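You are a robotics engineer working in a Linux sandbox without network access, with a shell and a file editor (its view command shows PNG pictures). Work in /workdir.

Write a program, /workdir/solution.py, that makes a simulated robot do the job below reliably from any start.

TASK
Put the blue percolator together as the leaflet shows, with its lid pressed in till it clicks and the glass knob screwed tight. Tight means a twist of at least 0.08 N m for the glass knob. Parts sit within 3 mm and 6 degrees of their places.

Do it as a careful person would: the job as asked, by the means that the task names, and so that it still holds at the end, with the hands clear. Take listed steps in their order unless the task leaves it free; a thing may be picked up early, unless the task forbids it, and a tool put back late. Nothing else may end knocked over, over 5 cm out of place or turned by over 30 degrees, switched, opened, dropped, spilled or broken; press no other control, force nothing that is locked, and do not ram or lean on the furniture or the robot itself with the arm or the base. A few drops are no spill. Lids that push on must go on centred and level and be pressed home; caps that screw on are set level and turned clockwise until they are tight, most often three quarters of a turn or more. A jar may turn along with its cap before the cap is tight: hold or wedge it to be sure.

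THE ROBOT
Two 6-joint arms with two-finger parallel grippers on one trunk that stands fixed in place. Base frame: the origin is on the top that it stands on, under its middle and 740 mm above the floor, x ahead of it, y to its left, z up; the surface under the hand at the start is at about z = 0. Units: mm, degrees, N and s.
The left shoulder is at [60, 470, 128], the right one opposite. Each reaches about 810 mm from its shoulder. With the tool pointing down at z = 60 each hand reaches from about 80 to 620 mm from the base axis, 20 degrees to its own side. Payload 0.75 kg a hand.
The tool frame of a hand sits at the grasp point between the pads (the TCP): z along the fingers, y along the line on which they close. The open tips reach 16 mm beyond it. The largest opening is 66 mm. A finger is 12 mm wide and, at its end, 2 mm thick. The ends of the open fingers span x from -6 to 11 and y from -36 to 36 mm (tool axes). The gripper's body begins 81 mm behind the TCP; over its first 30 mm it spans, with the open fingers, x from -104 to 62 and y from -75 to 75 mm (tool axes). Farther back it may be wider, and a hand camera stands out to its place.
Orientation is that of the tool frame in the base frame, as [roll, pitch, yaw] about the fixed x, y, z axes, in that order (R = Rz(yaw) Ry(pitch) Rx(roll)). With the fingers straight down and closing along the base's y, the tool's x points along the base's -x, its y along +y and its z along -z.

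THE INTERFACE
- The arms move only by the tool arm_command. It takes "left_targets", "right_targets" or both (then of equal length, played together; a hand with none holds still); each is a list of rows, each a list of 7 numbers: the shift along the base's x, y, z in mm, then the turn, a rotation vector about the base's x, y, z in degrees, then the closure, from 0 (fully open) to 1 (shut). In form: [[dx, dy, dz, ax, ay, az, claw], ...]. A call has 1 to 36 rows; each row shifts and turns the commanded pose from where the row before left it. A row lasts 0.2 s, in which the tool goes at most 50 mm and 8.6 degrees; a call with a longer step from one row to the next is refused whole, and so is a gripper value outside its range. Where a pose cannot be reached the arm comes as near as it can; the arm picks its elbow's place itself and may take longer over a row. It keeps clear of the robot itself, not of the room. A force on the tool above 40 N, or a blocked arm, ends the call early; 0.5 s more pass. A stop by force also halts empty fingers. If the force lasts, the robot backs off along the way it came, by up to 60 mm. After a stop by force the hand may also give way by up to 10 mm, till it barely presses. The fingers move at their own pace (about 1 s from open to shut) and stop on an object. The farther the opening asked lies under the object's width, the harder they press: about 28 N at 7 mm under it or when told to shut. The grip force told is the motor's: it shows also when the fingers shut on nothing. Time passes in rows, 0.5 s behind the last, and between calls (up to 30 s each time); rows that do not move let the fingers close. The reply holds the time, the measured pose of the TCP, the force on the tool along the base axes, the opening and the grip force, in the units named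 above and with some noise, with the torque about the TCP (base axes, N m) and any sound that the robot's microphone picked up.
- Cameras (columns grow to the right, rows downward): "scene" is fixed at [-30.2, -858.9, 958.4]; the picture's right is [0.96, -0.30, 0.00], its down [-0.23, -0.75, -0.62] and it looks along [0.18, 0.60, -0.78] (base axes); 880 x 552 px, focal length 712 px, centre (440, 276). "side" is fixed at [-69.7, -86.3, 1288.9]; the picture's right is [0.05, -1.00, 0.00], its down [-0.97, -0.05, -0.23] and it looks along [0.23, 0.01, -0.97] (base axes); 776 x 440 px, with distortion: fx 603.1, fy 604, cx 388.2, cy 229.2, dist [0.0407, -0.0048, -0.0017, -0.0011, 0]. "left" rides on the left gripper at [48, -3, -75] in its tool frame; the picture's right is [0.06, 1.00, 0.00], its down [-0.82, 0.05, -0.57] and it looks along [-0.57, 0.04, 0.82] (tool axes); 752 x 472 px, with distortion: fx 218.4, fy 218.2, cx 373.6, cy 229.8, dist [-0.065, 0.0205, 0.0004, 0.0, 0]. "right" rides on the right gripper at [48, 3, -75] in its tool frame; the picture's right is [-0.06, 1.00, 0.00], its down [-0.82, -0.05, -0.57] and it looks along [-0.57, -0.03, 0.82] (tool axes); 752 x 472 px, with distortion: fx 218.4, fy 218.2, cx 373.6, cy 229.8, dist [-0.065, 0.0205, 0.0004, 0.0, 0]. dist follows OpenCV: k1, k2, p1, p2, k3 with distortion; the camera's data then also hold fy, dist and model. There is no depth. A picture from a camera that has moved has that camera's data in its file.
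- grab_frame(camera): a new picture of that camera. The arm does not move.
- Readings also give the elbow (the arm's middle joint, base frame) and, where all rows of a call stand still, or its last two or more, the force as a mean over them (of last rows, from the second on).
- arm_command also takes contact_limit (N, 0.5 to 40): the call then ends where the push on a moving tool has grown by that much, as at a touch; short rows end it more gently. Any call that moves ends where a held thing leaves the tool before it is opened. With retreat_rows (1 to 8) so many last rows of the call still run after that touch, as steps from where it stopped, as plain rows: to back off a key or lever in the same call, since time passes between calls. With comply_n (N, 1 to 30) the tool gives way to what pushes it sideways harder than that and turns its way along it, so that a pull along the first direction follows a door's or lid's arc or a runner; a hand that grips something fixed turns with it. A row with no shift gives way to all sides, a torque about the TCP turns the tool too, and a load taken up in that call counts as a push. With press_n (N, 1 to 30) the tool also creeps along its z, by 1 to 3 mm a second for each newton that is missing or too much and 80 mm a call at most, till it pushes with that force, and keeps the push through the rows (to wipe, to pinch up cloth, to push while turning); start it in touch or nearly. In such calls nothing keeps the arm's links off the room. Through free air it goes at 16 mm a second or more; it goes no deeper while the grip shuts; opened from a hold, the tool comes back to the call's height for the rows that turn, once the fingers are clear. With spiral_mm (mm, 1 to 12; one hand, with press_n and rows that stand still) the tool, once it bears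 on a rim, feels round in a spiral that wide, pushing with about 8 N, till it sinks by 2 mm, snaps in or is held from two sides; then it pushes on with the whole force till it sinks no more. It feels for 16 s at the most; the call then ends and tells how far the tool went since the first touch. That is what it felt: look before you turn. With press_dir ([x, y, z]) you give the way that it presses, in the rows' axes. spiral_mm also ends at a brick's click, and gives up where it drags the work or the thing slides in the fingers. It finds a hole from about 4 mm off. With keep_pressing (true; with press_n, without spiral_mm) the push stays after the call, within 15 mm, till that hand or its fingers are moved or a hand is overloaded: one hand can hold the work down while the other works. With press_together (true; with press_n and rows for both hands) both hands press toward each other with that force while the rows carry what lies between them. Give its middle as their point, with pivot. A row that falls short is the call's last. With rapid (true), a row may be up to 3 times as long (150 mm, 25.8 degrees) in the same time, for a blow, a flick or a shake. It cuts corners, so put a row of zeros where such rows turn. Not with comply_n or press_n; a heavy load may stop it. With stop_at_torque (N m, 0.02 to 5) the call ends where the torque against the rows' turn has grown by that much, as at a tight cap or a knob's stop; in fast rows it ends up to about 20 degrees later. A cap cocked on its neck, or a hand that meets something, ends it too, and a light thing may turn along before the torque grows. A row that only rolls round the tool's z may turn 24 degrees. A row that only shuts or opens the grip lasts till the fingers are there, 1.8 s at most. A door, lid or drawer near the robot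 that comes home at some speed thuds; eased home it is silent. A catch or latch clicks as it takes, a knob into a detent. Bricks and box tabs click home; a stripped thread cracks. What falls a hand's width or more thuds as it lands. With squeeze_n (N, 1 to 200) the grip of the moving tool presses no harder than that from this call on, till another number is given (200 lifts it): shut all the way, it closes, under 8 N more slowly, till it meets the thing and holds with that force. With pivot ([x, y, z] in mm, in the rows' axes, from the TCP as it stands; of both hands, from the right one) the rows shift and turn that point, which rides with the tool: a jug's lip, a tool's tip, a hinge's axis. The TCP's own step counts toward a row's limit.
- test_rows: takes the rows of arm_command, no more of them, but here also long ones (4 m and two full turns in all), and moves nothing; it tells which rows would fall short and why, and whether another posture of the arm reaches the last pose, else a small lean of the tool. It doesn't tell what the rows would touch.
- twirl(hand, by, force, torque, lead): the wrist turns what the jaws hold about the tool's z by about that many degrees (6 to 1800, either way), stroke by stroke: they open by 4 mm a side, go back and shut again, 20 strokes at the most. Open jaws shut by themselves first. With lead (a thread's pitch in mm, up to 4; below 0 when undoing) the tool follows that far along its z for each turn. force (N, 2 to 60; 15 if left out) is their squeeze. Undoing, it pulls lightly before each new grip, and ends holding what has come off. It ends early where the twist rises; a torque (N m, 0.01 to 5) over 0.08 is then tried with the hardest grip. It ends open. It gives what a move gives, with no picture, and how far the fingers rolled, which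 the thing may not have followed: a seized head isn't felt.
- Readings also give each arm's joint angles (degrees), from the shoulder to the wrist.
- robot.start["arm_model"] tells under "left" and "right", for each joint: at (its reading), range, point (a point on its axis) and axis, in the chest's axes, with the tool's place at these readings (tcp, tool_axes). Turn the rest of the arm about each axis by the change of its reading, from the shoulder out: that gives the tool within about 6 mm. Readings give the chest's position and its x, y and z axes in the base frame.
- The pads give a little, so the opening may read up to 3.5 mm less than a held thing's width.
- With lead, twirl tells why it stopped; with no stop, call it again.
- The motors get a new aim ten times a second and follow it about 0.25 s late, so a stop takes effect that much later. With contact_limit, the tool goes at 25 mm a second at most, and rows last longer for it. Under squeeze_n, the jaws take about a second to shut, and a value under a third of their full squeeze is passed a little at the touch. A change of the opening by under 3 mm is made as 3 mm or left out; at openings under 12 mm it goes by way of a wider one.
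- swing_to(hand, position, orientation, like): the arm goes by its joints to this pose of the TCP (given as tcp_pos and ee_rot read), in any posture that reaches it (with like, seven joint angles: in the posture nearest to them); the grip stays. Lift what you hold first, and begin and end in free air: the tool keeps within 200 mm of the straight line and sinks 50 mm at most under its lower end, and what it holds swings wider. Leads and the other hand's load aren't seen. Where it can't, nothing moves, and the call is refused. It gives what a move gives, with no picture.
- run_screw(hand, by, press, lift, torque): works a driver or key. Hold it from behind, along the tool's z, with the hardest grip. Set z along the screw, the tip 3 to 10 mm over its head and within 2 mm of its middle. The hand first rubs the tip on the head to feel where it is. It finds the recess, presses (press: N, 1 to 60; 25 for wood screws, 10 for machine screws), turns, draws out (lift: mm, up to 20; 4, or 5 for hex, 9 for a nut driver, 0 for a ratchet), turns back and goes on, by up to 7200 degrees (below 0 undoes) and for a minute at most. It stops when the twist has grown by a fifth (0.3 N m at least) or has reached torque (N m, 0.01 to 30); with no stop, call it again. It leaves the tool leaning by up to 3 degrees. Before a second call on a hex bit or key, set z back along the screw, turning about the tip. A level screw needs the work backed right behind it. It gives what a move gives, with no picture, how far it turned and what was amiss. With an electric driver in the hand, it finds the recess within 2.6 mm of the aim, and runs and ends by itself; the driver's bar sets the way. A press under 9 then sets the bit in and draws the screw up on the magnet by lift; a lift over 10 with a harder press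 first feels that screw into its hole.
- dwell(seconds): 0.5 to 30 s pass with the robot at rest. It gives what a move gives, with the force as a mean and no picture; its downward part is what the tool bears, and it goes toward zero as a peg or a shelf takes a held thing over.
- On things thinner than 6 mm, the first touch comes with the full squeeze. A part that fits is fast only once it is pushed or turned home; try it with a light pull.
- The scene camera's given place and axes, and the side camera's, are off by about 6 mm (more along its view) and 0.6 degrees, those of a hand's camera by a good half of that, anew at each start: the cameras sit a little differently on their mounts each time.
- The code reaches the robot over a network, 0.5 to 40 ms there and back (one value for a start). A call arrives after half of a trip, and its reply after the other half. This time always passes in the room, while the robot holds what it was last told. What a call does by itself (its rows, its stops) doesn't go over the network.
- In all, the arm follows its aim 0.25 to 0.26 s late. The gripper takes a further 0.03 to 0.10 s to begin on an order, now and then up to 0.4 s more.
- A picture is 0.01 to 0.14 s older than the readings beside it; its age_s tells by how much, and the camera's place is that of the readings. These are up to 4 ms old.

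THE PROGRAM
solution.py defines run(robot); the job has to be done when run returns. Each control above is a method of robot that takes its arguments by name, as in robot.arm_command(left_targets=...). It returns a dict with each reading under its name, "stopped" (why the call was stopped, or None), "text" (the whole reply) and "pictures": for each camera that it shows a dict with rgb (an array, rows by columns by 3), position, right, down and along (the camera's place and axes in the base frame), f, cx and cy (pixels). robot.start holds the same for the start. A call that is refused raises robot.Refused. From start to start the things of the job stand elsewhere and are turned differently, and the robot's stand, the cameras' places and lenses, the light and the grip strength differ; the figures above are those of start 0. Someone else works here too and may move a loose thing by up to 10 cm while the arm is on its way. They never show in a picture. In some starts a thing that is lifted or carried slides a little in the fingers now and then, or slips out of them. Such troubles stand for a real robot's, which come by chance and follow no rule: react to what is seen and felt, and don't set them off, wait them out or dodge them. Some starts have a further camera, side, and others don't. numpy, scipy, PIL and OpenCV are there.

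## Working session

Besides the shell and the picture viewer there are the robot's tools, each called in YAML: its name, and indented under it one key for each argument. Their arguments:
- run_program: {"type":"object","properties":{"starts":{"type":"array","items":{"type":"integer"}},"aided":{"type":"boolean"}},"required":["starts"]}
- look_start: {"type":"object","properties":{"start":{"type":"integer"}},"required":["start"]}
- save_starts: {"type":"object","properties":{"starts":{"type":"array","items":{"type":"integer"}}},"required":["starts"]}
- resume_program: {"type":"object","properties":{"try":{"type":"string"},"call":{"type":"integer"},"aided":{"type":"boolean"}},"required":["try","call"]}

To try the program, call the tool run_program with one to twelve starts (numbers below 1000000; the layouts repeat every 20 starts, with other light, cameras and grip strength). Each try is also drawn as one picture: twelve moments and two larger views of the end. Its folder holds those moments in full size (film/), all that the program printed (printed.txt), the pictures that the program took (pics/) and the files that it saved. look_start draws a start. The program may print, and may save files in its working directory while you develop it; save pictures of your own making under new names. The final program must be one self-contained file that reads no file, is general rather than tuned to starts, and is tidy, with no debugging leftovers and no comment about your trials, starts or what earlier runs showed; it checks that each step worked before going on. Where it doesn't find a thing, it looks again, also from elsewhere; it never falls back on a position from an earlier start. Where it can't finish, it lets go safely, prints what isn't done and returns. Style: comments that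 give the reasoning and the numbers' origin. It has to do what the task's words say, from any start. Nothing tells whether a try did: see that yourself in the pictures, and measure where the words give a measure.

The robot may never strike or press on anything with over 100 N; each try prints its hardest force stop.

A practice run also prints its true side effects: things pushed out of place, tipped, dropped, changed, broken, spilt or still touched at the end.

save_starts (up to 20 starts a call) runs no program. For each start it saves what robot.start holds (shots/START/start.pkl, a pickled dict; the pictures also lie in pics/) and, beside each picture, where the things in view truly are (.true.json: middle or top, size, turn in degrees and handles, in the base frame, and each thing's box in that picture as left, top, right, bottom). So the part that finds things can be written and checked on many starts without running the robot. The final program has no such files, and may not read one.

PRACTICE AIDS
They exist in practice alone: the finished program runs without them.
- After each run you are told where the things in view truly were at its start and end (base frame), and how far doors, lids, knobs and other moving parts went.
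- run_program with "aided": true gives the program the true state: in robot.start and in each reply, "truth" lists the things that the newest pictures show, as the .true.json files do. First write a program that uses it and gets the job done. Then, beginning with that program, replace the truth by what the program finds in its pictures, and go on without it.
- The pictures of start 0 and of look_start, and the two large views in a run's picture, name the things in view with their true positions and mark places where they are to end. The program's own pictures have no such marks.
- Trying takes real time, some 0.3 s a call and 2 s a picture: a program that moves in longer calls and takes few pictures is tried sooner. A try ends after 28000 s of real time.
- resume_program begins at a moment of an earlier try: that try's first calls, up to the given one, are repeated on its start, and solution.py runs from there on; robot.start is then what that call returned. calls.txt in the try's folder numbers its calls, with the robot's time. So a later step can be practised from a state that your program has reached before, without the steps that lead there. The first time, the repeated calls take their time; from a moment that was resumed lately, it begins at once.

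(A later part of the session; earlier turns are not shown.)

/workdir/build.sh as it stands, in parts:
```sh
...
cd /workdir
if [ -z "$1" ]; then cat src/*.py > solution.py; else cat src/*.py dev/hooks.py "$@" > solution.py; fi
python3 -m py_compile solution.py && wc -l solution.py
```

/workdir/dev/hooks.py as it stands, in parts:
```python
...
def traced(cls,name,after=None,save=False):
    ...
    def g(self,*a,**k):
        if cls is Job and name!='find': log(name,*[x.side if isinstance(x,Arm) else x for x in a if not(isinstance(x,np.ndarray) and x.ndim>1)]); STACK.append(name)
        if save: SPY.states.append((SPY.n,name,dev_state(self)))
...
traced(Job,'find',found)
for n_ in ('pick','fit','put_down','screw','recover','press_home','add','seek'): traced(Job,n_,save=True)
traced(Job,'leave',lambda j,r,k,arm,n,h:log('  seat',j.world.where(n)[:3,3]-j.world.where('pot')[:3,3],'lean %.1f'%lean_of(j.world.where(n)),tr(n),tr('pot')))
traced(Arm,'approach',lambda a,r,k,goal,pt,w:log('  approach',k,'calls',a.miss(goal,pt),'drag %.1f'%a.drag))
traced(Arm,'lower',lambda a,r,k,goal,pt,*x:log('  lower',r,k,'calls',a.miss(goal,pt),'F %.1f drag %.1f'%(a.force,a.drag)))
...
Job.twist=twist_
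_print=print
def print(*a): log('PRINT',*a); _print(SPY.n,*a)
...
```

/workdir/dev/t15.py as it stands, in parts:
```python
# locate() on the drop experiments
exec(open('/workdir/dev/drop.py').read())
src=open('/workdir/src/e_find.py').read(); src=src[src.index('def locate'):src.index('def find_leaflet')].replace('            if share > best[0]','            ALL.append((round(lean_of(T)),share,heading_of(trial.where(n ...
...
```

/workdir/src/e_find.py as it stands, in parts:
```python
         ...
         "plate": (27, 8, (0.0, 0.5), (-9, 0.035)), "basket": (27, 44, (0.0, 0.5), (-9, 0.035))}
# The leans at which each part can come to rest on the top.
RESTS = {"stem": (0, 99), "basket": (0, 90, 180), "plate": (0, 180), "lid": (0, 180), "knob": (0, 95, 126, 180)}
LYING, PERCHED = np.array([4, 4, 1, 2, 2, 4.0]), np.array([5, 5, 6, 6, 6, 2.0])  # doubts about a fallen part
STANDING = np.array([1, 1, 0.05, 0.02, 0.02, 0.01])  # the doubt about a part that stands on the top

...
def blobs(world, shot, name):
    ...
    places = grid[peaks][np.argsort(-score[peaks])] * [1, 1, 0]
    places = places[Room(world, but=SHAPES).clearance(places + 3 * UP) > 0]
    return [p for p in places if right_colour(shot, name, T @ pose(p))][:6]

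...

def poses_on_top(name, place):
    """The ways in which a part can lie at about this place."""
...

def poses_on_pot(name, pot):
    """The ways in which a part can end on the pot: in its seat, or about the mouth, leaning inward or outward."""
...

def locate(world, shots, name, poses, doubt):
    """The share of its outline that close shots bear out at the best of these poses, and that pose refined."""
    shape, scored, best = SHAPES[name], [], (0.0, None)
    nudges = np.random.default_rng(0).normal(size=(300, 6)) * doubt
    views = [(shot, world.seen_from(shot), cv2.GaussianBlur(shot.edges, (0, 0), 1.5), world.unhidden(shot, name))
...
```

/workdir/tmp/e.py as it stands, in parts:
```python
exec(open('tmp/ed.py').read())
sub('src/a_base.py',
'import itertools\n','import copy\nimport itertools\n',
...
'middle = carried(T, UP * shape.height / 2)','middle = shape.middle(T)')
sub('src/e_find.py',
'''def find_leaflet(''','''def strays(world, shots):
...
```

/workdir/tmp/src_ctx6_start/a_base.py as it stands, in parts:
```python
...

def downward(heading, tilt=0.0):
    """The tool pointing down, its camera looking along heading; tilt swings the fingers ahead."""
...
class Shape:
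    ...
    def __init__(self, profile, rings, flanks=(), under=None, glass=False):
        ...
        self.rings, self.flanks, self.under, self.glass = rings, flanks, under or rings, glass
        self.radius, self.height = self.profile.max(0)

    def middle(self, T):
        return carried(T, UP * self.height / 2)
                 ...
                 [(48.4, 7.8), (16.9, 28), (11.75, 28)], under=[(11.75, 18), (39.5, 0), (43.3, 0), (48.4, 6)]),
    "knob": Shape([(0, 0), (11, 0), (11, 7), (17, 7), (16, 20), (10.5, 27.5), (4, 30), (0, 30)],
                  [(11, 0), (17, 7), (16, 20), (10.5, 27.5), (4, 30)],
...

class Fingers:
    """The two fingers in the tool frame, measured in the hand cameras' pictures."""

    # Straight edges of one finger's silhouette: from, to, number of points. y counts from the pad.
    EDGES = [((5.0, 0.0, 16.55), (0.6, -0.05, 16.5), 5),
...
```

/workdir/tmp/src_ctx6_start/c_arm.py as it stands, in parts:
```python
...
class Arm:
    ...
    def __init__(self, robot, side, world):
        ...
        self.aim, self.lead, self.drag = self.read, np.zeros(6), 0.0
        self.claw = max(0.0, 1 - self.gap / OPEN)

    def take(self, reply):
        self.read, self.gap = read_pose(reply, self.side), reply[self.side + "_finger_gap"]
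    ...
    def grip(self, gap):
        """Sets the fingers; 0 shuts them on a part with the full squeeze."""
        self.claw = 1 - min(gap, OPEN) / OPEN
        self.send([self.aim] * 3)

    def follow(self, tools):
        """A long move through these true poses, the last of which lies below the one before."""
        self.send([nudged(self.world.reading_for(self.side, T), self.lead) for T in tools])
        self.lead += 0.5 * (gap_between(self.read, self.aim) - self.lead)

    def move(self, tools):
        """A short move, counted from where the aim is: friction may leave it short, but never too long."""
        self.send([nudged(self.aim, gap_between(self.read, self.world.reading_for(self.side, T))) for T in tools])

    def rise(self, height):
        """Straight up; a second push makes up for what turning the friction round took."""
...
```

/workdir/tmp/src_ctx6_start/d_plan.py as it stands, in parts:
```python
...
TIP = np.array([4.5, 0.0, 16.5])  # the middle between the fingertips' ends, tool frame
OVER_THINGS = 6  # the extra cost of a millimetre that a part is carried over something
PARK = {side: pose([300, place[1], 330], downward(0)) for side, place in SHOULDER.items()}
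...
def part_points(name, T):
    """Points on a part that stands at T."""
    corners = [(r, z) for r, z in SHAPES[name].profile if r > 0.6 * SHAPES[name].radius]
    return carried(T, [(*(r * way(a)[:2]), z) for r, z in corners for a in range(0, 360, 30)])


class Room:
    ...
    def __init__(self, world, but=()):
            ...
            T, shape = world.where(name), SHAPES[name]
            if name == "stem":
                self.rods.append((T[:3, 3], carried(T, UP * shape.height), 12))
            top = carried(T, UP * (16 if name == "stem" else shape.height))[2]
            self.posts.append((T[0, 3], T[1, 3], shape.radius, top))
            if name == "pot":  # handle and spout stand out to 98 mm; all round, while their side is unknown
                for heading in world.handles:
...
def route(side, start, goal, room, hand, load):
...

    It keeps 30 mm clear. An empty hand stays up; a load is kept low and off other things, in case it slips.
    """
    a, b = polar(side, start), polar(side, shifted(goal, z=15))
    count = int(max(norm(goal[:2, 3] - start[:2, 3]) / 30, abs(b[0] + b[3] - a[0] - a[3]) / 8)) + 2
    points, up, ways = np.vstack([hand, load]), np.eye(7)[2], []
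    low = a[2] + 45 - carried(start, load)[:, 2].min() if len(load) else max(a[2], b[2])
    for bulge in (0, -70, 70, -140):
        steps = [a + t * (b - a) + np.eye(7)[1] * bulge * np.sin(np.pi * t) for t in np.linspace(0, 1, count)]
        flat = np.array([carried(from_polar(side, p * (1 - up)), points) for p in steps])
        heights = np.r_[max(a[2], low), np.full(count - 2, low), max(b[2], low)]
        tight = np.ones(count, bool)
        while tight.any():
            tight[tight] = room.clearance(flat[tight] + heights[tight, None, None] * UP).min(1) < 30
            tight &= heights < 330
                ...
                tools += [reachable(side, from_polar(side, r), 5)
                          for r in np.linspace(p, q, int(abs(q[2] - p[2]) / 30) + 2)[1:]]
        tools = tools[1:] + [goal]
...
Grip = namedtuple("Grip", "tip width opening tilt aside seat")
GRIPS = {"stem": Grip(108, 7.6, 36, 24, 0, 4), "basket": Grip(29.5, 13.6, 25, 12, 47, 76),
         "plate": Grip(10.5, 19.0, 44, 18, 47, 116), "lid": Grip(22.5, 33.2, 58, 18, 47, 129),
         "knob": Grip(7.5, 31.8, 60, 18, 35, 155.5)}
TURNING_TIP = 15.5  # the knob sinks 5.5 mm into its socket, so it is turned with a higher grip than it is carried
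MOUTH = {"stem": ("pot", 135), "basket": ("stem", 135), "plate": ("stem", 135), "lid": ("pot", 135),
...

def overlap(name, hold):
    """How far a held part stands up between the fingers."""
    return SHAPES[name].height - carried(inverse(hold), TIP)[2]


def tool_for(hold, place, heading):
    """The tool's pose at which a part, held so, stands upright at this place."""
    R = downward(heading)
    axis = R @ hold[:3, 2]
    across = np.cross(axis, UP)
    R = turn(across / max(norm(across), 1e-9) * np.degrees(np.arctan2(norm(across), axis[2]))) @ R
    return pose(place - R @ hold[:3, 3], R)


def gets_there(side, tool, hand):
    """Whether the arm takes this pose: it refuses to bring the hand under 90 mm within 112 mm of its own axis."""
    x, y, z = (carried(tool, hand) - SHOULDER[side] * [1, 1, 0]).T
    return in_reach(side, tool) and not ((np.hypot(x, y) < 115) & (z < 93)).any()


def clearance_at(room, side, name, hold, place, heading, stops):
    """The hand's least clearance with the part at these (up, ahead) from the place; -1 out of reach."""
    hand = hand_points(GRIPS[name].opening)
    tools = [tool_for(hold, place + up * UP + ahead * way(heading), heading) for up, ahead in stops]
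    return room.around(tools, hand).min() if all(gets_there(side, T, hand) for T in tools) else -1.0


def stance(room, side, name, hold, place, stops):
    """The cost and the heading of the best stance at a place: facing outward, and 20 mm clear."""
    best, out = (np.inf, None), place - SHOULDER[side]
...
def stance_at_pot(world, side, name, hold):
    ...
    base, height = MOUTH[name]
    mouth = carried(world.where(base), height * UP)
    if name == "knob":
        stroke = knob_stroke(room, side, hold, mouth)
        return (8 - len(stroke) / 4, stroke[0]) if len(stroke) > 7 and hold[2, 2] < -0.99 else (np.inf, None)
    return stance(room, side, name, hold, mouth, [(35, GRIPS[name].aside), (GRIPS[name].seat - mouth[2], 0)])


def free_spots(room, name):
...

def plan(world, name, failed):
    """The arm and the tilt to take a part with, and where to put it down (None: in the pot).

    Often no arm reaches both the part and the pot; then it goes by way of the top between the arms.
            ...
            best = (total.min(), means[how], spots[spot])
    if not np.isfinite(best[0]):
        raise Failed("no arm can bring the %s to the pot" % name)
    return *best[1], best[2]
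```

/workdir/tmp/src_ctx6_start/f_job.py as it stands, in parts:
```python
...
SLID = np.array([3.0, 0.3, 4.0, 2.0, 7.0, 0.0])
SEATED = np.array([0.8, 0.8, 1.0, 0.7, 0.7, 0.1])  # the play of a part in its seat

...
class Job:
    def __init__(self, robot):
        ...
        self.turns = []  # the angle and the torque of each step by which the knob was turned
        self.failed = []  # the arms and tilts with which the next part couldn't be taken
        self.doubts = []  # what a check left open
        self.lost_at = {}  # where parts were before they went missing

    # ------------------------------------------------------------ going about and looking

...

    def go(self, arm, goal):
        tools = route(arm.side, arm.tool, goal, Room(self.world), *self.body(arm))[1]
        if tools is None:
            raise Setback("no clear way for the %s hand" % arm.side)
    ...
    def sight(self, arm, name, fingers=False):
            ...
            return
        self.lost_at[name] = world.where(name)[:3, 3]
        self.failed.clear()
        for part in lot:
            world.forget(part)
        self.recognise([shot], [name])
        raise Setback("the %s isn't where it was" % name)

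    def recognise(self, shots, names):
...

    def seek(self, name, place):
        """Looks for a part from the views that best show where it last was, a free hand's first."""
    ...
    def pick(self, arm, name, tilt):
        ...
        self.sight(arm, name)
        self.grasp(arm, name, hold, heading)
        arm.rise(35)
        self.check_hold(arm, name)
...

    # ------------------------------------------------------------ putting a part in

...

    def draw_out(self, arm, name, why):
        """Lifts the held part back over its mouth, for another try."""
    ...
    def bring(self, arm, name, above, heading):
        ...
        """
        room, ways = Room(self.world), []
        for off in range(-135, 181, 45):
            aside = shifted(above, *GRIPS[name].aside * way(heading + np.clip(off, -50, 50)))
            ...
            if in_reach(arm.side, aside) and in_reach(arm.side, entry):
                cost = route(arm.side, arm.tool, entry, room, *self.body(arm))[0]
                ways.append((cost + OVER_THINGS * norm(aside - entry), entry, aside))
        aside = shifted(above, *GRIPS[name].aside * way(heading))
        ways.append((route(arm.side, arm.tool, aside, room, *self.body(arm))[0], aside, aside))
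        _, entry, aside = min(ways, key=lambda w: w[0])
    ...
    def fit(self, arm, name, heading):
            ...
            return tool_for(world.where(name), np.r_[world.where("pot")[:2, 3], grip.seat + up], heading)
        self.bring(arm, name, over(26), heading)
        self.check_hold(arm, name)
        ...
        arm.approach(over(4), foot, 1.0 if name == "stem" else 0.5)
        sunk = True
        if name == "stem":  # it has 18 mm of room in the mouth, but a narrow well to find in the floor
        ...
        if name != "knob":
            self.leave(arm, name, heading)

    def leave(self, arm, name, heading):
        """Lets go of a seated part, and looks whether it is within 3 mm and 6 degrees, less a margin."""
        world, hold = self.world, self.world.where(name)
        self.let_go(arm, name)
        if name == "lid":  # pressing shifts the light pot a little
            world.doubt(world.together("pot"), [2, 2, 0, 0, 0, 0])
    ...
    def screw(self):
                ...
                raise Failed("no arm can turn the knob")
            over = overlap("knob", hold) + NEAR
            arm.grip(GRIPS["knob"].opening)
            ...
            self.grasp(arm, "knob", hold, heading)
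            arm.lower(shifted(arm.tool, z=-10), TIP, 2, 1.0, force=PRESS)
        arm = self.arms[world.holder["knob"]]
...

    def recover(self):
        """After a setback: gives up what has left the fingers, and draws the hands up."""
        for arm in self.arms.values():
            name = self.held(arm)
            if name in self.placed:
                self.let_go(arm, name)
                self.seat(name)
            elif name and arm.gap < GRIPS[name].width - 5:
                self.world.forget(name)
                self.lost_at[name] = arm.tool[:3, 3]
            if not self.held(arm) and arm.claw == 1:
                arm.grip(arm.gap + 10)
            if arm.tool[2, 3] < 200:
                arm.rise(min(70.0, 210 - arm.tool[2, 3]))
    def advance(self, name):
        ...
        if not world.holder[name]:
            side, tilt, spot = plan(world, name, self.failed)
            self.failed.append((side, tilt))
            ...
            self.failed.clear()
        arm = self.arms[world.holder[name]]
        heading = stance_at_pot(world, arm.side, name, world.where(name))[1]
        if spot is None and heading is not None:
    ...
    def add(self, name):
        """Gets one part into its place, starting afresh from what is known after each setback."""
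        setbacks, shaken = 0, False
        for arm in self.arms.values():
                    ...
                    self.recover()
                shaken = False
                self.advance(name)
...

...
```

View /workdir/tmp/a.png

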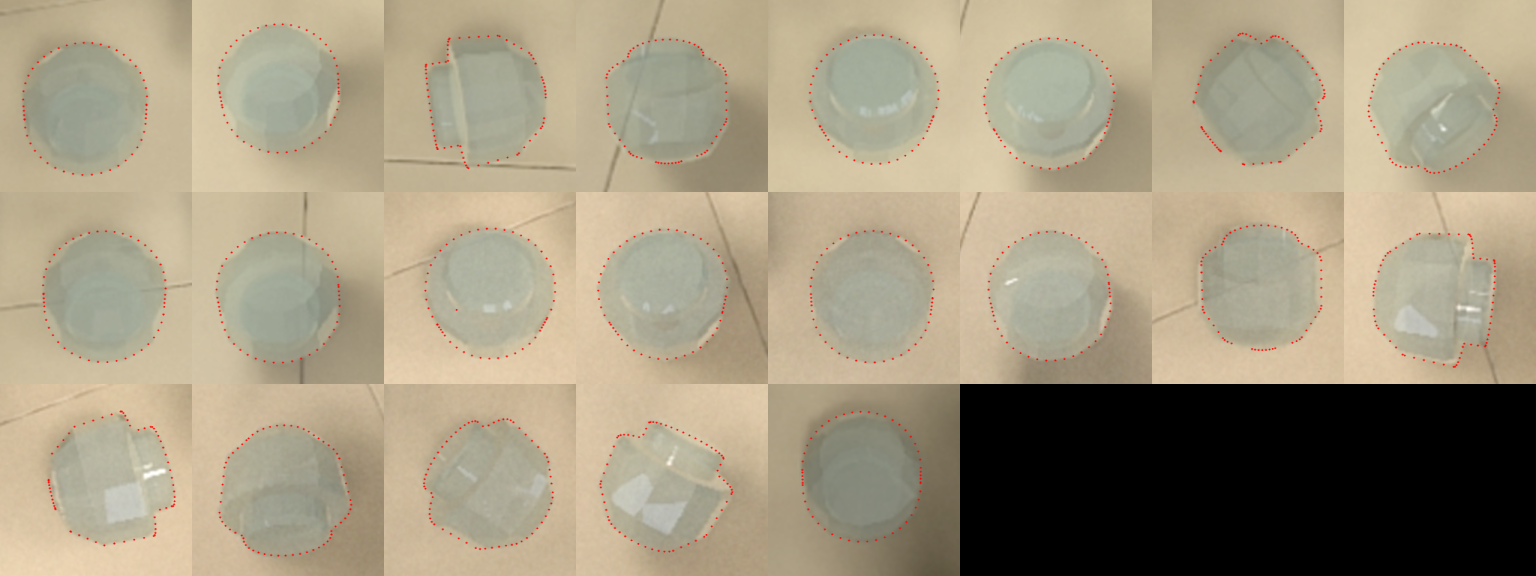

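```bash
cd /workdir && cat > dev/t16.py <<'E'
# refine the knob's profile
exec(open('/workdir/dev/drop.py').read())
C=[]
for run in ('024_start2','024_start9','024_start8'):
  for n,D in cases(run).items():
    for k,S in D.items():
        if not k.startswith(('near','side')): continue
        W=S[-1].W; c=centre(S[-1],n); t=S[-1].truth[n]['tilt']
        P=[T for T in poses_on_top(n,c*[1,1,0]) if abs(lean_of(T)-t)<5]
        sh,T=locate(W,S,n,P,LYING); W=copy.deepcopy(W); W.put(n,T,.3*LYING); L=[]
        for s in S: m=W.match(s,n); W.accept(m); L.append(m.pose)
        C+=[(s,p,W.unhidden(s,n),t) for s,p in zip(S,L)]
def shape(v):
    r0,z1,r1,r2,z2,r3,z3,r4=v
    P=[(r0,0),(r0,z1),(r1,z1),(r2,z2),(r3,z3),(r4,30)]
    return Shape([(0,0)]+P+[(0,30)],[P[0]]+P[2:],[(P[0],P[1]),(P[2],P[3]),(P[3],P[4])],glass=True)
def score(v,each=False):
    S=shape(v); R=[]
    for s,p,iv,t in C:
        m=Match(s,S,p,np.zeros(6),np.diag([.7,.7,.7,2,2,2])**2,iv,np.zeros(6)); R.append(m.share)
    R=np.array(R); t=np.array([c[3] for c in C])
    return [R[t==k].mean().round(3) for k in (0,95,126,180)] if each else R.mean()
v=np.array([11,7,17,16,20,10.5,27.5,4.]); b=score(v); print(b,score(v,1))
for st in (1,.5,.5,.25):
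    for i in range(len(v)):
        for d in (st,-st):
            if i==2: d/=3
            while True:
                w=v.copy(); w[i]+=d; s=score(w)
                if s>b+.0005 and w[6]<29.8 and w[7]>0: v,b=w,s
                else: break
    print(v,b,score(v,1))
E
time python3 dev/t16.py
```

```text
0.6167221525603914 [np.float64(0.628), np.float64(0.578), np.float64(0.524), np.float64(0.716)]
[11.   7.  17.  16.  20.  10.5 27.5  3. ] 0.6194011849256194 [np.float64(0.633), np.float64(0.586), np.float64(0.515), np.float64(0.708)]
[11.   7.5 17.  16.  20.  11.  27.5  3. ] 0.6279100319983861 [np.float64(0.641), np.float64(0.604), np.float64(0.51), np.float64(0.708)]
[11.   7.5 17.  16.  20.  11.  27.5  3. ] 0.6279100319983861 [np.float64(0.641), np.float64(0.604), np.float64(0.51), np.float64(0.708)]
[10.75  7.5  17.   16.   20.25 11.   27.5   3.  ] 0.6289861555951735 [np.float64(0.639), np.float64(0.604), np.float64(0.53), np.float64(0.708)]
real	0m37.795s
user	0m36.967s
sys	0m0.584s
```

```bash
cd /workdir && python3 - <<'E'
exec(open('tmp/ed.py').read())
sub('src/a_base.py',
('    "knob": Shape([(0, 0), (11, 0)','}\n\n\nclass Fingers'),
'''    "knob": Shape([(0, 0), (11, 0), (11, 7.5), (17, 7.5), (16, 20), (11, 27.5), (3, 30), (0, 30)],
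                  [(11, 0), (17, 7.5), (16, 20), (11, 27.5), (3, 30)],
                  [((11, 0), (11, 7.5)), ((17, 7.5), (16, 20)), ((16, 20), (11, 27.5))], glass=True),
''',
'''def downward(heading''','''def swing(a, b, angle=None):
    """The turn that takes the direction a to b, or by this angle toward it."""
    across = np.cross(a, b)
    angle = np.degrees(np.arctan2(norm(across), a @ b)) if angle is None else angle
    return turn(across / max(norm(across), 1e-9) * angle)


def downward(heading''')

sub('src/c_arm.py',
'''        self.claw = max(0.0, 1 - self.gap / OPEN)

''','''        self.claw, self.opening, self.width = max(0.0, 1 - self.gap / OPEN), OPEN, 0.0

''',
'''        """Sets the fingers; 0 shuts them on a part with the full squeeze."""
        self.claw = 1 - min(gap, OPEN) / OPEN
        self.send([self.aim] * 3)
''','''        self.claw = 1 - min(gap, OPEN) / OPEN
        self.send([self.aim] * 3)

    def close(self):
        """Shuts the fingers on a part with the full squeeze, and notes their gap before and after."""
        self.opening = self.gap
        self.grip(0)
        self.width = self.gap

    @property
    def emptied(self):
        return self.gap < max(self.width - 5, self.width / 2)
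''')

sub('src/d_plan.py',
'''    """Points on a part that stands at T."""
    corners = [(r, z) for r, z in SHAPES[name].profile if r > 0.6 * SHAPES[name].radius]
    return carried(T, [(*(r * way(a)[:2]), z) for r, z in corners for a in range(0, 360, 30)])
''','''    """Points on a part at T."""
    shape = SHAPES[name]
    corners = [(r, z) for r, z in shape.profile if r > 0.6 * shape.radius]
    return carried(T, [r * way(a) + z * UP for r, z in corners for a in range(0, 360, 30)] + [shape.height * UP])
''',
('''            if name == "stem":
                self.rods''','''            if name == "pot":  # handle'''),
'''            middle, top = shape.middle(T), shape.span(T)[1]
            if name == "stem":  # a rod on a foot
                self.rods.append((T[:3, 3], carried(T, UP * shape.height), 12))
                middle, top = T[:3, 3], T[2, 3] + shape.radius
            self.posts.append((*middle[:2], shape.radius, top))
''',
('''    It keeps 30 mm clear.''','''        tight = np.ones'''),
'''    It keeps 30 mm clear. An empty hand stays up; a load is kept low and off other things, in case it slips.
    On the way the tool tilts by 25 degrees at most, which the wrist can follow at every heading.
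    """
    a, b = polar(side, start), polar(side, shifted(goal, z=15))
    count = int(max(norm(goal[:2, 3] - start[:2, 3]) / 30, abs(b[0] + b[3] - a[0] - a[3]) / 8)) + 2
    points, up, ways = np.vstack([hand, load]), np.eye(7)[2], []
    for bulge in (0, -70, 70, -140):
        steps = np.linspace(*[np.r_[p[:4], p[4:] * 25 / max(25, norm(p[4:]))] for p in (a, b)], count)
        steps[:, 1] += bulge * np.sin(np.linspace(0, np.pi, count))
        flat = np.array([carried(from_polar(side, p * (1 - up)), points) for p in steps])
        heights = 45 - flat[..., 2].min(1) if len(load) else np.full(count, max(a[2], b[2]))
        heights[[0, -1]] = np.maximum(heights[[0, -1]], [a[2], b[2]])
''',
'''int(abs(q[2] - p[2]) / 30) + 2)[1:]]''','''int(abs(q - p)[2] / 30 + norm((q - p)[4:]) / 15) + 2)[1:]]''',
'Grip(108, 7.6, 36, 24','Grip(108, 7.6, 26, 24',
'''TURNING_TIP = 15.5''','''# How each is pinched when it has fallen over: how far off and up its axis (the lid, by its skirt), how far
# the tips go past that point, the gap and the opening, and the lean from which it surely falls back on its foot.
Pinch = namedtuple("Pinch", "out up depth width opening lean")
PINCHES = {"stem": Pinch(0, 42, 4, 7.6, 26, 15), "basket": Pinch(0, 22, 6, 59, 66, 20),
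           "plate": Pinch(0, 6.5, 3, 61, 66, 75), "lid": Pinch(41.4, 0.5, 0.5, 3, 14, 75),
           "knob": Pinch(0, 14, 4, 31.8, 60, 15)}
TURNING_TIP = 15.5''',
('def overlap','def clearance_at'),
'''def overlap(name, hold):
    """How far an upright part stands up between the fingers."""
    return max(0.0, SHAPES[name].height - carried(inverse(hold), TIP)[2])


def tool_for(hold, place, heading):
    """The tool's pose at which a part, held so, stands upright at this place."""
    R = swing(downward(heading) @ hold[:3, 2], UP) @ downward(heading)
    return pose(place - R @ hold[:3, 3], R)


def leaning(name, hold, lean):
    """The hold to give tool_for so that the part rests with this lean, which spares the tool as much tilt."""
    R = swing(hold[:3, 2], -UP, lean) @ hold[:3, :3]
    T = pose(R=R.T) @ hold
    return pose(R @ [*SHAPES[name].middle(T)[:2], SHAPES[name].span(T)[0]], R)


def gets_there(side, tool, hand):
    """Whether the arm takes this pose: it refuses to bring the hand under 90 mm within 112 mm of its own axis.

    The hand also has to clear the top, even if it tilts 7 degrees more than meant.
    """
    x, y, z = (carried(tool, hand) - SHOULDER[side] * [1, 1, 0]).T
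    fouls = (np.hypot(x, y) < 115) & (z < 93) | (z < 1.5 + 0.12 * (TIP[2] - hand[:, 2]))
    return not fouls.any() and in_reach(side, tool)


''',
'''    mouth = carried(world.where(base), height * UP)
    if name == "knob":
        stroke = knob_stroke(room, side, hold, mouth)
        return (8 - len(stroke) / 4, stroke[0]) if len(stroke) > 7 and hold[2, 2] < -0.99 else (np.inf, None)
''','''    mouth = carried(world.where(base), height * UP)
    if 180 - lean_of(hold) > (0 if name == "knob" else GRIPS[name].tilt) + 8:
        return np.inf, None
    if name == "knob":
        stroke = knob_stroke(room, side, hold, mouth)
        return (8 - len(stroke) / 4, stroke[0]) if len(stroke) > 7 else (np.inf, None)
''',
'''    if not np.isfinite(best[0]):
        raise Failed("no arm can bring the %s to the pot" % name)
    return *best[1], best[2]
''','''    if np.isfinite(best[0]):
        (side, tilt), T = best[1], world.where(name)
        heading = stance_on_top(room, side, name, hold_for(name, tilt), T[:3, 3])[1]
        return Leg(side, tool_for(hold_for(name, tilt), T[:3, 3], heading), GRIPS[name], best[2], (side, tilt))
    return None


def ways_to_take(name, T):
    """The poses of the tool, each with its grip, in which the fingers fit on a part that lies anyhow."""
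    pinch, by_its_top = PINCHES[name], hold_for(name, 0, max(GRIPS[name].tip, SHAPES[name].height - 16))
    for heading in heading_of(T[:3, 2]) + np.arange(0, 360, 15):
        yield T @ tool_for(by_its_top, np.zeros(3), heading), GRIPS[name]
        for tilt, out in itertools.product(range(-40, 56, 5), {pinch.out, -pinch.out}):
            R = downward(heading, tilt)
            if abs(R[:, 1] @ T[:3, 2]) < 0.1 and (lean_of(T) > 30 or name in ("basket", "knob")):
                yield pose(carried(T, pinch.up * UP) + out * R[:, 1] - R @ (TIP - pinch.depth * UP), R), pinch


def plan_rescue(world, name, failed):
    """The leg for a part that has fallen over or onto the pot; None if no arm can take it.

    Its lean is best shared evenly between the tool's tilts at taking it and at standing it up.
    """
    T, legs = world.where(name), []
    room = Room(world, but=[name] + world.together("pot") * over_pot(world, T))
    for (tool, grip), side in itertools.product(ways_to_take(name, T), SHOULDER):
        hand, tools = hand_points(grip.opening), [shifted(tool, z=z) for z in (0, 40, 100)]
        if all(gets_there(side, stop, hand) for stop in tools) and (clear := room.around(tools, hand).min()) > 3:
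            off = polar(side, tool)[3]
            # The hand can tilt 55 degrees forward and 41 back, so 7 forward is the middle.
            tilts = [np.degrees(np.arctan2(-up[0], -up[2])) - 7 for up in (tool[2, :3], T[:3, 2] @ tool[:3, :3])]
            key = (side, round(off / 45), grip)
            cost = norm(tilts) ** 2 / 100 + abs(off) / 12 + max(0, 20 - clear) ** 2 / 5 + 30 * (grip is PINCHES[name])
            legs.append((cost + 20 * failed.count(key) ** 2, Leg(side, tool, grip, None, key)))
    return min(legs, key=lambda entry: entry[0], default=(np.inf, None))[1]
''',
'''def plan(world, name, failed):
    """The arm and the tilt to take a part with, and where to put it down (None: in the pot).
''','''def over_pot(world, T):
    """Whether a part at T is in the pot or on it."""
    return bool(norm(T[:2, 3] - world.where("pot")[:2, 3]) < SHAPES["pot"].radius)


# One leg of a part's way: the arm, the tool's pose and the grip to take it with, the spot on the top to put
# it down at (None: it goes into the pot if it can), and the key under which a failure to take it is noted.
Leg = namedtuple("Leg", "side tool grip spot key")


def plan(world, name, failed):
    """The next leg for a part that stands on the top; None if no arm can bring it to the pot.
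''')

sub('src/e_find.py',
'''    places = places[Room(world, but=SHAPES).clearance(places + 3 * UP) > 0]
''','''    # What seems to lie behind the leaflet is a picture on it.
    places = places[Room(world, but=SHAPES).clearance(np.linspace(places + height * UP, eye, 20)).min(0) > 0]
''',
'''def poses_on_top(name, place):''','''def close_views(room, side, name, place):
    """Up to three poses of the tool that show a part at this place from the left, from behind and from the right."""
    size, bearing = max(2 * SHAPES[name].radius, SHAPES[name].height), heading_of(place - SHOULDER[side])
    R = downward(bearing)
    # The camera's offsets for each millimetre of its height keep the part clear of the fingers in the picture.
    for back, left in ((0.1, 0.6), (0.45, 0.0), (0.1, -0.6)):
        for up in size + np.arange(115, 300, 30):
            eye = place + up * UP + (up - size / 2) * (left * way(bearing + 90) - back * way(bearing))
            tool = reachable(side, pose(eye - R @ CAMERA, R), 15)
            if room.around([tool], hand_points(OPEN))[0] > 25 and tool[2, 3] > place[2] + size + 25:
                yield tool
                break


def poses_on_top(name, place):''')
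sub('src/d_plan.py','''OVER_THINGS = 6''','''CAMERA = np.array([48.0, 0.0, -75.0])
OVER_THINGS = 6''')
E
python3 - <<'E'
import os; os.chdir('/workdir')
exec(open('dev/off.py').read())
for t in (30,-30):
    R=downward(0,t); up=R[2,:3]; print(t,np.degrees(np.arctan2(-up[0], -up[2])))
    h=hold_for('knob',t); up=h[:3,2]; print(np.degrees(np.arctan2(-up[0], -up[2])),180-lean_of(h))
    print(lean_of(tool_for(leaning('knob',h,10),np.zeros(3),0)), tool_for(leaning('knob',h,10),np.zeros(3),0)@h)
E
```

```text
30 29.999999999999996
29.999999999999996 30.0
160.00000000000003 [[ 0.98  0.    0.17 -2.6 ]
 [ 0.    1.    0.    0.  ]
 [-0.17  0.    0.98  1.91]
 [ 0.    0.    0.    1.  ]]
-30 -29.999999999999996
-29.999999999999996 30.0
160.00000000000003 [[ 0.98  0.   -0.17  2.6 ]
 [ 0.    1.    0.    0.  ]
 [ 0.17  0.    0.98  1.91]
 [ 0.    0.    0.    1.  ]]
```

```bash
cd /workdir && python3 - <<'E'
exec(open('tmp/ed.py').read())
sub('src/d_plan.py','range(-40, 56, 5), {pinch','range(-40, 51, 5), {pinch')
sub('src/f_job.py',
'''        self.failed = []  # the arms and tilts with which the next part couldn't be taken
''','''        self.failed = []  # the keys of the legs on which the next part couldn't be taken
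''',
'''        self.lost_at = {}  # where parts were before they went missing
''','''        self.lost_at = {}  # where parts were before they went missing
        self.upset = set()  # the parts that have been handled since they were last seen standing
''',
'''    def go(self, arm, goal):
        tools = route(arm.side, arm.tool, goal, Room(self.world), *self.body(arm))[1]
''','''    def way_to(self, arm, goal):
        return route(arm.side, arm.tool, goal, Room(self.world), *self.body(arm))

    def go(self, arm, goal):
        tools = self.way_to(arm, goal)[1]
''',
('    def seek(self','    # ------------------------------------------------------------ putting a part in'),
'''    def views_of(self, place):
        """The high views, sorted by how well they show this place; a free hand's are better."""
        def unfitness(view):
            side, tool = view
            return norm(carried(tool, [-90, 0, 0])[:2] - place[:2]) + 120 * bool(self.held(self.arms[side]))
        return sorted(FIRST_VIEWS + MORE_VIEWS, key=unfitness)

    def seek(self, name, place):
        """Looks for a part that someone has moved from this place."""
        shots = []
        for view in self.views_of(place)[:5]:
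            if name not in self.world.anchor:
                shots += self.view_from(*view)
                self.recognise(shots[-2:], [name])

    def inspect(self, name, place):
        """Takes a close look at a place on the top or on the pot: how well the part fits there, and its pose."""
        arm, shots = self.arms[min(SHOULDER, key=lambda side: norm(place - SHOULDER[side]))], []
        arm.grip(OPEN)
        for tool in close_views(Room(self.world), arm.side, name, place):
            if self.way_to(arm, shifted(tool, z=25))[1]:
                self.travel(arm, tool)
                shots.append(self.look(arm))
        return locate(self.world, shots, name, place)

    def hunt(self, name, place):
        """Looks for a part that may have fallen at this place, however it lies now and wherever it has rolled."""
        world, views, tried, fits = self.world, self.views_of(place), [], [(0.0, None)]
        world.forget(name)
        for batch in (views[:3], FIRST_VIEWS, MORE_VIEWS):
            shots = [shot for view in sorted(batch, key=lambda view: view[0]) for shot in self.view_from(*view)]
            spots = sorted(suspects(world, shots, name), key=lambda spot: norm((spot - place)[:2]))
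            for spot in spots[:len(batch) + 2]:
                if fits[0][0] < SURE and all(norm(spot - other) > 20 for other in tried):
                    tried.append(spot)
                    fits = sorted(fits + [self.inspect(name, spot)], key=lambda fit: -fit[0])
            share, T = fits[0]
            if share > LIKELY and stands(world, T):
                self.upset.discard(name)
                return world.put(name, pose(T[:3, 3] * [1, 1, 0]), STANDING * [3, 3, 1, 1, 1, 1])
            if share > LIKELY:
                return world.put(name, T, LOCATED)

    def find(self, name):
        """Makes sure that a part's place is known."""
        if name in self.lost_at:
            (self.hunt if name in self.upset else self.seek)(name, self.lost_at[name])
            del self.lost_at[name]
        for views in (FIRST_VIEWS, MORE_VIEWS, FIRST_VIEWS):
            if name not in self.world.anchor:
                self.survey(views)
        if name not in self.world.anchor:
            raise Failed("can't find the " + name)

    # ------------------------------------------------------------ taking and leaving a part

    def grasp(self, arm, name, hold, width):
        """From just over a part, closes the fingers on it so that it has this pose in the tool frame."""
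        world = self.world

        def at(up):
            return shifted(world.where(name) @ inverse(hold), z=up)
        over = SHAPES[name].span(world.where(name))[1] - carried(at(0), TIP)[2]
        self.upset.add(name)
        arm.approach(at(over + 5), TIP, 0.8)
        if not arm.lower(at(4), TIP, 6, 0.9) or not arm.lower(at(0.3), TIP, 2, 0.7):
            if -arm.miss(at(0), TIP)[2] > 2.5:
                raise Setback("the fingers met something above the %s" % name)
        self.look(arm)
        if norm(arm.miss(at(0), TIP)[:2]) > 4:
            raise Setback("the %s isn't between the fingers" % name)
        arm.close()
        if abs(arm.gap - width) > min(2.5, width / 2):
            raise Setback("the fingers closed to %.0f mm, which isn't the %s" % (arm.gap, name))
        taken = inverse(arm.tool) @ world.where(name)
        taken[1, 3] -= carried(taken @ inverse(hold), TIP)[1]  # the fingers draw it to their middle
        world.put(name, taken, GRASPED, holder=arm.side)

    def pick(self, name, leg):
        """Takes a part as the leg says, after two looks at it, and lifts it unless it is inside the pot."""
        world, arm = self.world, self.arms[leg.side]
        hold = inverse(leg.tool) @ world.where(name)
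        over = SHAPES[name].span(world.where(name))[1] - carried(leg.tool, TIP)[2]
        arm.grip(leg.grip.opening)
        self.travel(arm, shifted(leg.tool, z=over + HOVER))
        self.sight(arm, name, fingers=True)
        arm.move([shifted(world.where(name) @ inverse(hold), z=over + up) for up in (HOVER - 15, NEAR)])
        self.sight(arm, name)
        self.grasp(arm, name, hold, leg.grip.width)
        if not self.inside(arm, name):
            arm.rise(35)
        self.check_hold(arm, name)
        self.look(arm)

    def check_hold(self, arm, name):
        if arm.emptied:
            raise Setback("the %s has left the fingers" % name)

    def let_go(self, arm, name):
        """Opens the fingers and draws them up until they are over the part; a tilted hand first backs away."""
        T = arm.tool @ self.world.where(name)
        arm.ease()
        self.world.put(name, T, LOCATED)
        arm.grip(arm.opening)
        if lean_of(arm.tool) < 150:
            arm.move([arm.tool @ pose(-60 * UP)])
        arm.rise(SHAPES[name].span(T)[1] - carried(arm.tool, TIP)[2] + NEAR + 5)

    def put_down(self, arm, name, spot):
        """Stands the held part on the top, at this spot or else at the nearest free one."""
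        world = self.world
        spot, heading, lean = plan_setting(world, arm, name, spot)

        def at(up):
            return tool_for(leaning(name, world.where(name), lean), spot + up * UP, heading)
        self.travel(arm, at(30))
        self.look(arm)
        self.check_hold(arm, name)
        foot = leaning(name, world.where(name), lean)[:3, 3]
        arm.approach(at(12), foot, 2.0)
        arm.lower(at(-12), foot, 2.0, 2.0, force=3.5)
        righted = lean > 0 or lean_of(arm.tool) < 150
        self.let_go(arm, name)
        if righted:  # only a close look tells how it has come to rest
            self.lose(name, spot)
        else:
            world.put(name, pose(world.where(name)[:3, 3] * [1, 1, 0]), STANDING * [3, 3, 1, 1, 1, 1])
            self.sight(arm, name)
            self.upset.discard(name)

''',
'''        self.lost_at[name] = world.where(name)[:3, 3]
        self.failed.clear()
        for part in lot:
            world.forget(part)
        self.recognise([shot], [name])
        raise Setback("the %s isn't where it was" % name)
''','''        self.lose(name, SHAPES[name].middle(world.where(name)))
        if name not in self.upset:
            self.failed.clear()
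            self.recognise([shot], [name])
        raise Setback("the %s isn't where it was" % name)

    def lose(self, name, place):
        self.lost_at[name] = place
        for part in self.world.together(name):
            self.world.forget(part)
''',
'''    def draw_out(self''','''    def inside(self, arm, name):
        """Whether the held part's foot is down in the pot."""
        return over_pot(self.world, arm.tool @ self.world.where(name)) and self.height(arm, name) < 122

    def draw_out(self''',
'''        room, ways = Room(self.world), []
''','''        ways = []
''',
'''                cost = route(arm.side, arm.tool, entry, room, *self.body(arm))[0]
                ways.append((cost + OVER_THINGS * norm(aside - entry), entry, aside))
''','''                ways.append((self.way_to(arm, entry)[0] + OVER_THINGS * norm(aside - entry), entry, aside))
''',
'''route(arm.side, arm.tool, aside, room, *self.body(arm))[0]''','''self.way_to(arm, aside)[0]''',
('        self.bring(arm, name, over(26), heading)','        sunk = True'),
'''        if not self.inside(arm, name):
            self.bring(arm, name, over(26), heading)
            self.check_hold(arm, name)
            self.sight(arm, "pot")
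            arm.move([over(26), over(20)])
            arm.approach(over(10), world.where(name)[:3, 3], 1.5)
            self.look(arm)
            self.check_hold(arm, name)
            arm.approach(over(4), world.where(name)[:3, 3], 1.0 if name == "stem" else 0.5)
        foot, heading = world.where(name)[:3, 3], heading_of(arm.tool[:3, 1]) - 90
''',
'self.leave(arm, name, heading)','self.leave(arm, name)',
'''    def leave(self, arm, name, heading):''','''    def leave(self, arm, name):''',
'''        world, hold = self.world, self.world.where(name)
        self.let_go(arm, name)
''','''        world, tool = self.world, arm.tool
        self.let_go(arm, name)
''',
'''                self.grasp(arm, name, hold, heading)
''','''                self.grasp(arm, name, inverse(tool) @ world.anchor[name], arm.width)
''',
('''            over = overlap("knob", hold) + NEAR''','''            arm.lower(shifted(arm.tool, z=-10)'''),
'''            tool = tool_for(hold, world.where("knob")[:3, 3], heading)
            taken = inverse(tool) @ world.where("knob")
            arm.grip(GRIPS["knob"].opening)
            self.travel(arm, shifted(tool, z=overlap("knob", hold) + NEAR + 5))
            self.sight(arm, "pot")
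            self.grasp(arm, "knob", taken, GRIPS["knob"].width)
''',
('    def recover(self):','''            if not self.held(arm) and arm.claw == 1'''),
'''    def recover(self):
        """After a setback: gives up what has left the fingers or may have been knocked, and draws the hands up."""
        for name in self.upset - set(self.placed):
            if name in self.world.anchor and not self.world.holder[name]:
                self.lose(name, SHAPES[name].middle(self.world.where(name)))
        for arm in self.arms.values():
            name = self.held(arm)
            if name in self.placed:
                self.let_go(arm, name)
                self.seat(name)
            elif name and arm.emptied:
                self.lose(name, arm.tool[:3, 3])
''',
('''            side, tilt, spot = plan(''','''        arm = self.arms[world.holder[name]]
        heading = stance_at_pot'''),
'''            leg = plan(world, name, self.failed) if stands(world, world.where(name)) else None
            leg = leg or plan_rescue(world, name, self.failed)
            if not leg:
                raise Failed("no arm can take the %s where it is" % name)
            spot = leg.spot
            self.failed.append(leg.key)
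            self.pick(name, leg)
            self.failed.clear()
''',
('''        setbacks, shaken = 0, False''','''    def finish('''),
'''        shaken = False
        for arm in self.arms.values():
            arm.clicked = False
        for _ in range(24):  # an untroubled part takes up to five legs
            try:
                if shaken:
                    self.recover()
                shaken = False
                self.advance(name)
            except Setback as what:
                print("Setback: %s." % what)
                shaken = True
            if name in self.done:
                return
        raise Failed("too many setbacks with the " + name)

''')
sub('src/d_plan.py',
'''# One leg of a part's way''','''def stands(world, T):
    """Whether a part at T stands upright on the top."""
    return lean_of(T) < 8 and T[2, 3] < 6 and not over_pot(world, T)


def plan_setting(world, arm, name, wanted):
    """The spot, the heading and the lean with which to put the held part down.

    A part that was pinched as it lay may ask for more tilt than the hand has. It is then left to fall back
    on its foot, or else laid on its side for another go.
    """
    room = Room(world)
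    spots = sorted(free_spots(room, name), key=lambda s: norm(s - (arm.tool[:3, 3] if wanted is None else wanted)))
    for lean in [*range(0, PINCHES[name].lean + 1, 5), *RESTS[name][1:]]:
        hold = leaning(name, world.where(name), lean)
        if not fouls_top(tool_for(hold, np.zeros(3), 0), hand_points(arm.opening)):
            for spot in spots:
                heading = stance_on_top(room, arm.side, name, hold, spot)[1]
                # A part that leans or lies needs as much room as it is long.
                if heading is not None and room.clearance(spot + 3 * UP) > SHAPES[name].size * (lean > 20):
                    return spot, heading, lean
    raise Failed("there is no room to put the %s down" % name)


# One leg of a part's way''',
('def gets_there','def clearance_at'),
'''def fouls_top(tool, hand):
    """Whether the hand would touch the top if it tilted 7 degrees more than meant."""
    return (carried(tool, hand)[:, 2] < 1.5 + 0.12 * (TIP[2] - hand[:, 2])).any()


def gets_there(side, tool, hand):
    """Whether the arm takes this pose: it refuses to bring the hand under 90 mm within 112 mm of its own axis."""
    x, y, z = (carried(tool, hand) - SHOULDER[side] * [1, 1, 0]).T
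    return not ((np.hypot(x, y) < 115) & (z < 93)).any() and not fouls_top(tool, hand) and in_reach(side, tool)


''',
'''TURNING_TIP = 15.5''','''# The leans at which each part can come to rest on the top.
RESTS = {"stem": (0, 99), "basket": (0, 90, 180), "plate": (0, 180), "lid": (0, 180), "knob": (0, 95, 126, 180)}
TURNING_TIP = 15.5''')
sub('src/a_base.py','''        self.radius, self.height = self.profile.max(0)
''','''        self.radius, self.height = self.profile.max(0)
        self.size = max(2 * self.radius, self.height)
''')
sub('src/e_find.py',
('# The leans at which','LYING, PERCHED'),'',
'''STANDING = np.array''','''LIKELY, SURE = 0.38, 0.55  # shares of `locate`: what clutter stays under, and what ends the search at once
STANDING = np.array''',
'''    size, bearing = max(2 * SHAPES[name].radius, SHAPES[name].height), heading_of''','''    size, bearing = SHAPES[name].size, heading_of''',
'''def close_views(''','''def suspects(world, shots, name):
    """The places that are worth a close look for a fallen part; one is the pot's mouth."""
    standing = [fit.place for shot in shots for fit in sightings(world, shot, name) if fit.merit > 0.05]
    return standing + strays(world, shots) + [carried(world.where("pot"), SHAPES["pot"].height * UP)]


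def close_views(''',
'''def locate(world, shots, name, poses, doubt):
    """The share of its outline that close shots bear out at the best of these poses, and that pose refined."""
    shape, scored, best = SHAPES[name], [], (0.0, None)
''','''def locate(world, shots, name, place):
    """The share of its outline that close shots bear out at the part's best pose about this place, and that pose."""
    shape, scored, best = SHAPES[name], [], (0.0, None)
    poses, doubt = (poses_on_pot(name, place), PERCHED) if place[2] > 0 else (poses_on_top(name, place), LYING)
''',
('def poses_on_pot','def locate'),
'''def poses_on_pot(name, mouth):
    """The ways in which a part can end on the pot: in its seat, or about the mouth, leaning inward or outward."""
    poses = [pose([*mouth[:2], GRIPS[name].seat])]
    for heading, off, lean in itertools.product(range(0, 360, 20), (6, 18, 30, 42), (-50, -30, -12, 0, 12, 30, 50)):
        poses.append(pose(mouth + off * way(heading) - abs(lean) / 10 * UP, turn(lean * way(heading + 90))))
    return poses


''')
sub('src/f_job.py','''SEATED = np.array''','''LOCATED = np.array([2.0, 2.0, 1.0, 1.5, 1.5, 1.5])  # the doubt about a part that was just let go or inspected
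SEATED = np.array''')
sub('dev/hooks.py',"('pick','fit','put_down','screw','recover','press_home','add','seek')","('pick','fit','put_down','screw','recover','press_home','add','seek','hunt')",
"lambda j,r,k,arm,n,h:log","lambda j,r,k,arm,n:log",
"traced(Arm,'approach'","traced(Job,'inspect',lambda j,r,k,n,p:log('  located %.2f'%r[0],*(() if r[1] is None else (SHAPES[n].middle(r[1]),'lean %.0f az %.0f'%(lean_of(r[1]),heading_of(r[1][:3,2])))),tr(n)))\ntraced(Arm,'approach'",
"[x.side if isinstance(x,Arm) else x for x in a","[x.side if isinstance(x,Arm) else (x.side,polar(x.side,x.tool).round(),type(x.grip).__name__,x.spot) if isinstance(x,Leg) else x for x in a",
"_print=print","""_ps=plan_setting
def plan_setting(world,arm,name,wanted):
    r=_ps(world,arm,name,wanted); log('  setting',r,polar(arm.side,tool_for(leaning(name,world.where(name),r[2]),r[0],r[1])).round()); return r
_print=print""")
E
./build.sh exp/none.py; cat dev/t1.py
```

```text
2025 solution.py
exec(open('/workdir/dev/off.py').read())
def truth(k):
    T={}
    for f in glob.glob('/workdir/shots/%d/pics/*.true.json'%k):
        for t in json.load(open(f))['things']: T.setdefault(NAMES[t['name']],t)
    return T
for k in map(int,sys.argv[1:]):
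    T=truth(k); W=World(); t0=time.time()
    for n in SHAPES: W.put(n,pose([*T[n]['centre'][:2],0]),STANDING)
    W.leaflet=pose([*T['leaflet']['centre'][:2],0],turn([0,0,T['leaflet']['yaw']])); W.handles=[T['pot']['yaw'],T['pot']['yaw']+180]
    o=[]
    for n in GRIPS:
        t=n+':'
        for leg in range(4):
            try: side,tilt,spot=plan(W,n,[])
            except Failed: t+=' FAIL'; break
            h=hold_for(n,tilt); p=W.where(n)[:3,3]; c,hd=stance_on_top(Room(W,[n]),side,n,h,p)
            t+=' %s%+.0f h%.0f c%.0f'%(side[0],tilt,hd-heading_of(p-SHOULDER[side]),c)
            if spot is None: t+='>c%.0f'%stance_at_pot(W,side,n,h)[0]; break
            t+='>(%d,%d)'%tuple(spot[:2]); W.put(n,pose(spot),STANDING)
        W.put(n,shifted(W.where('pot'),z=GRIPS[n].seat),STANDING,on='pot'); o.append(t)
    print(k,'%.0fs'%(time.time()-t0),' | '.join(o))
```

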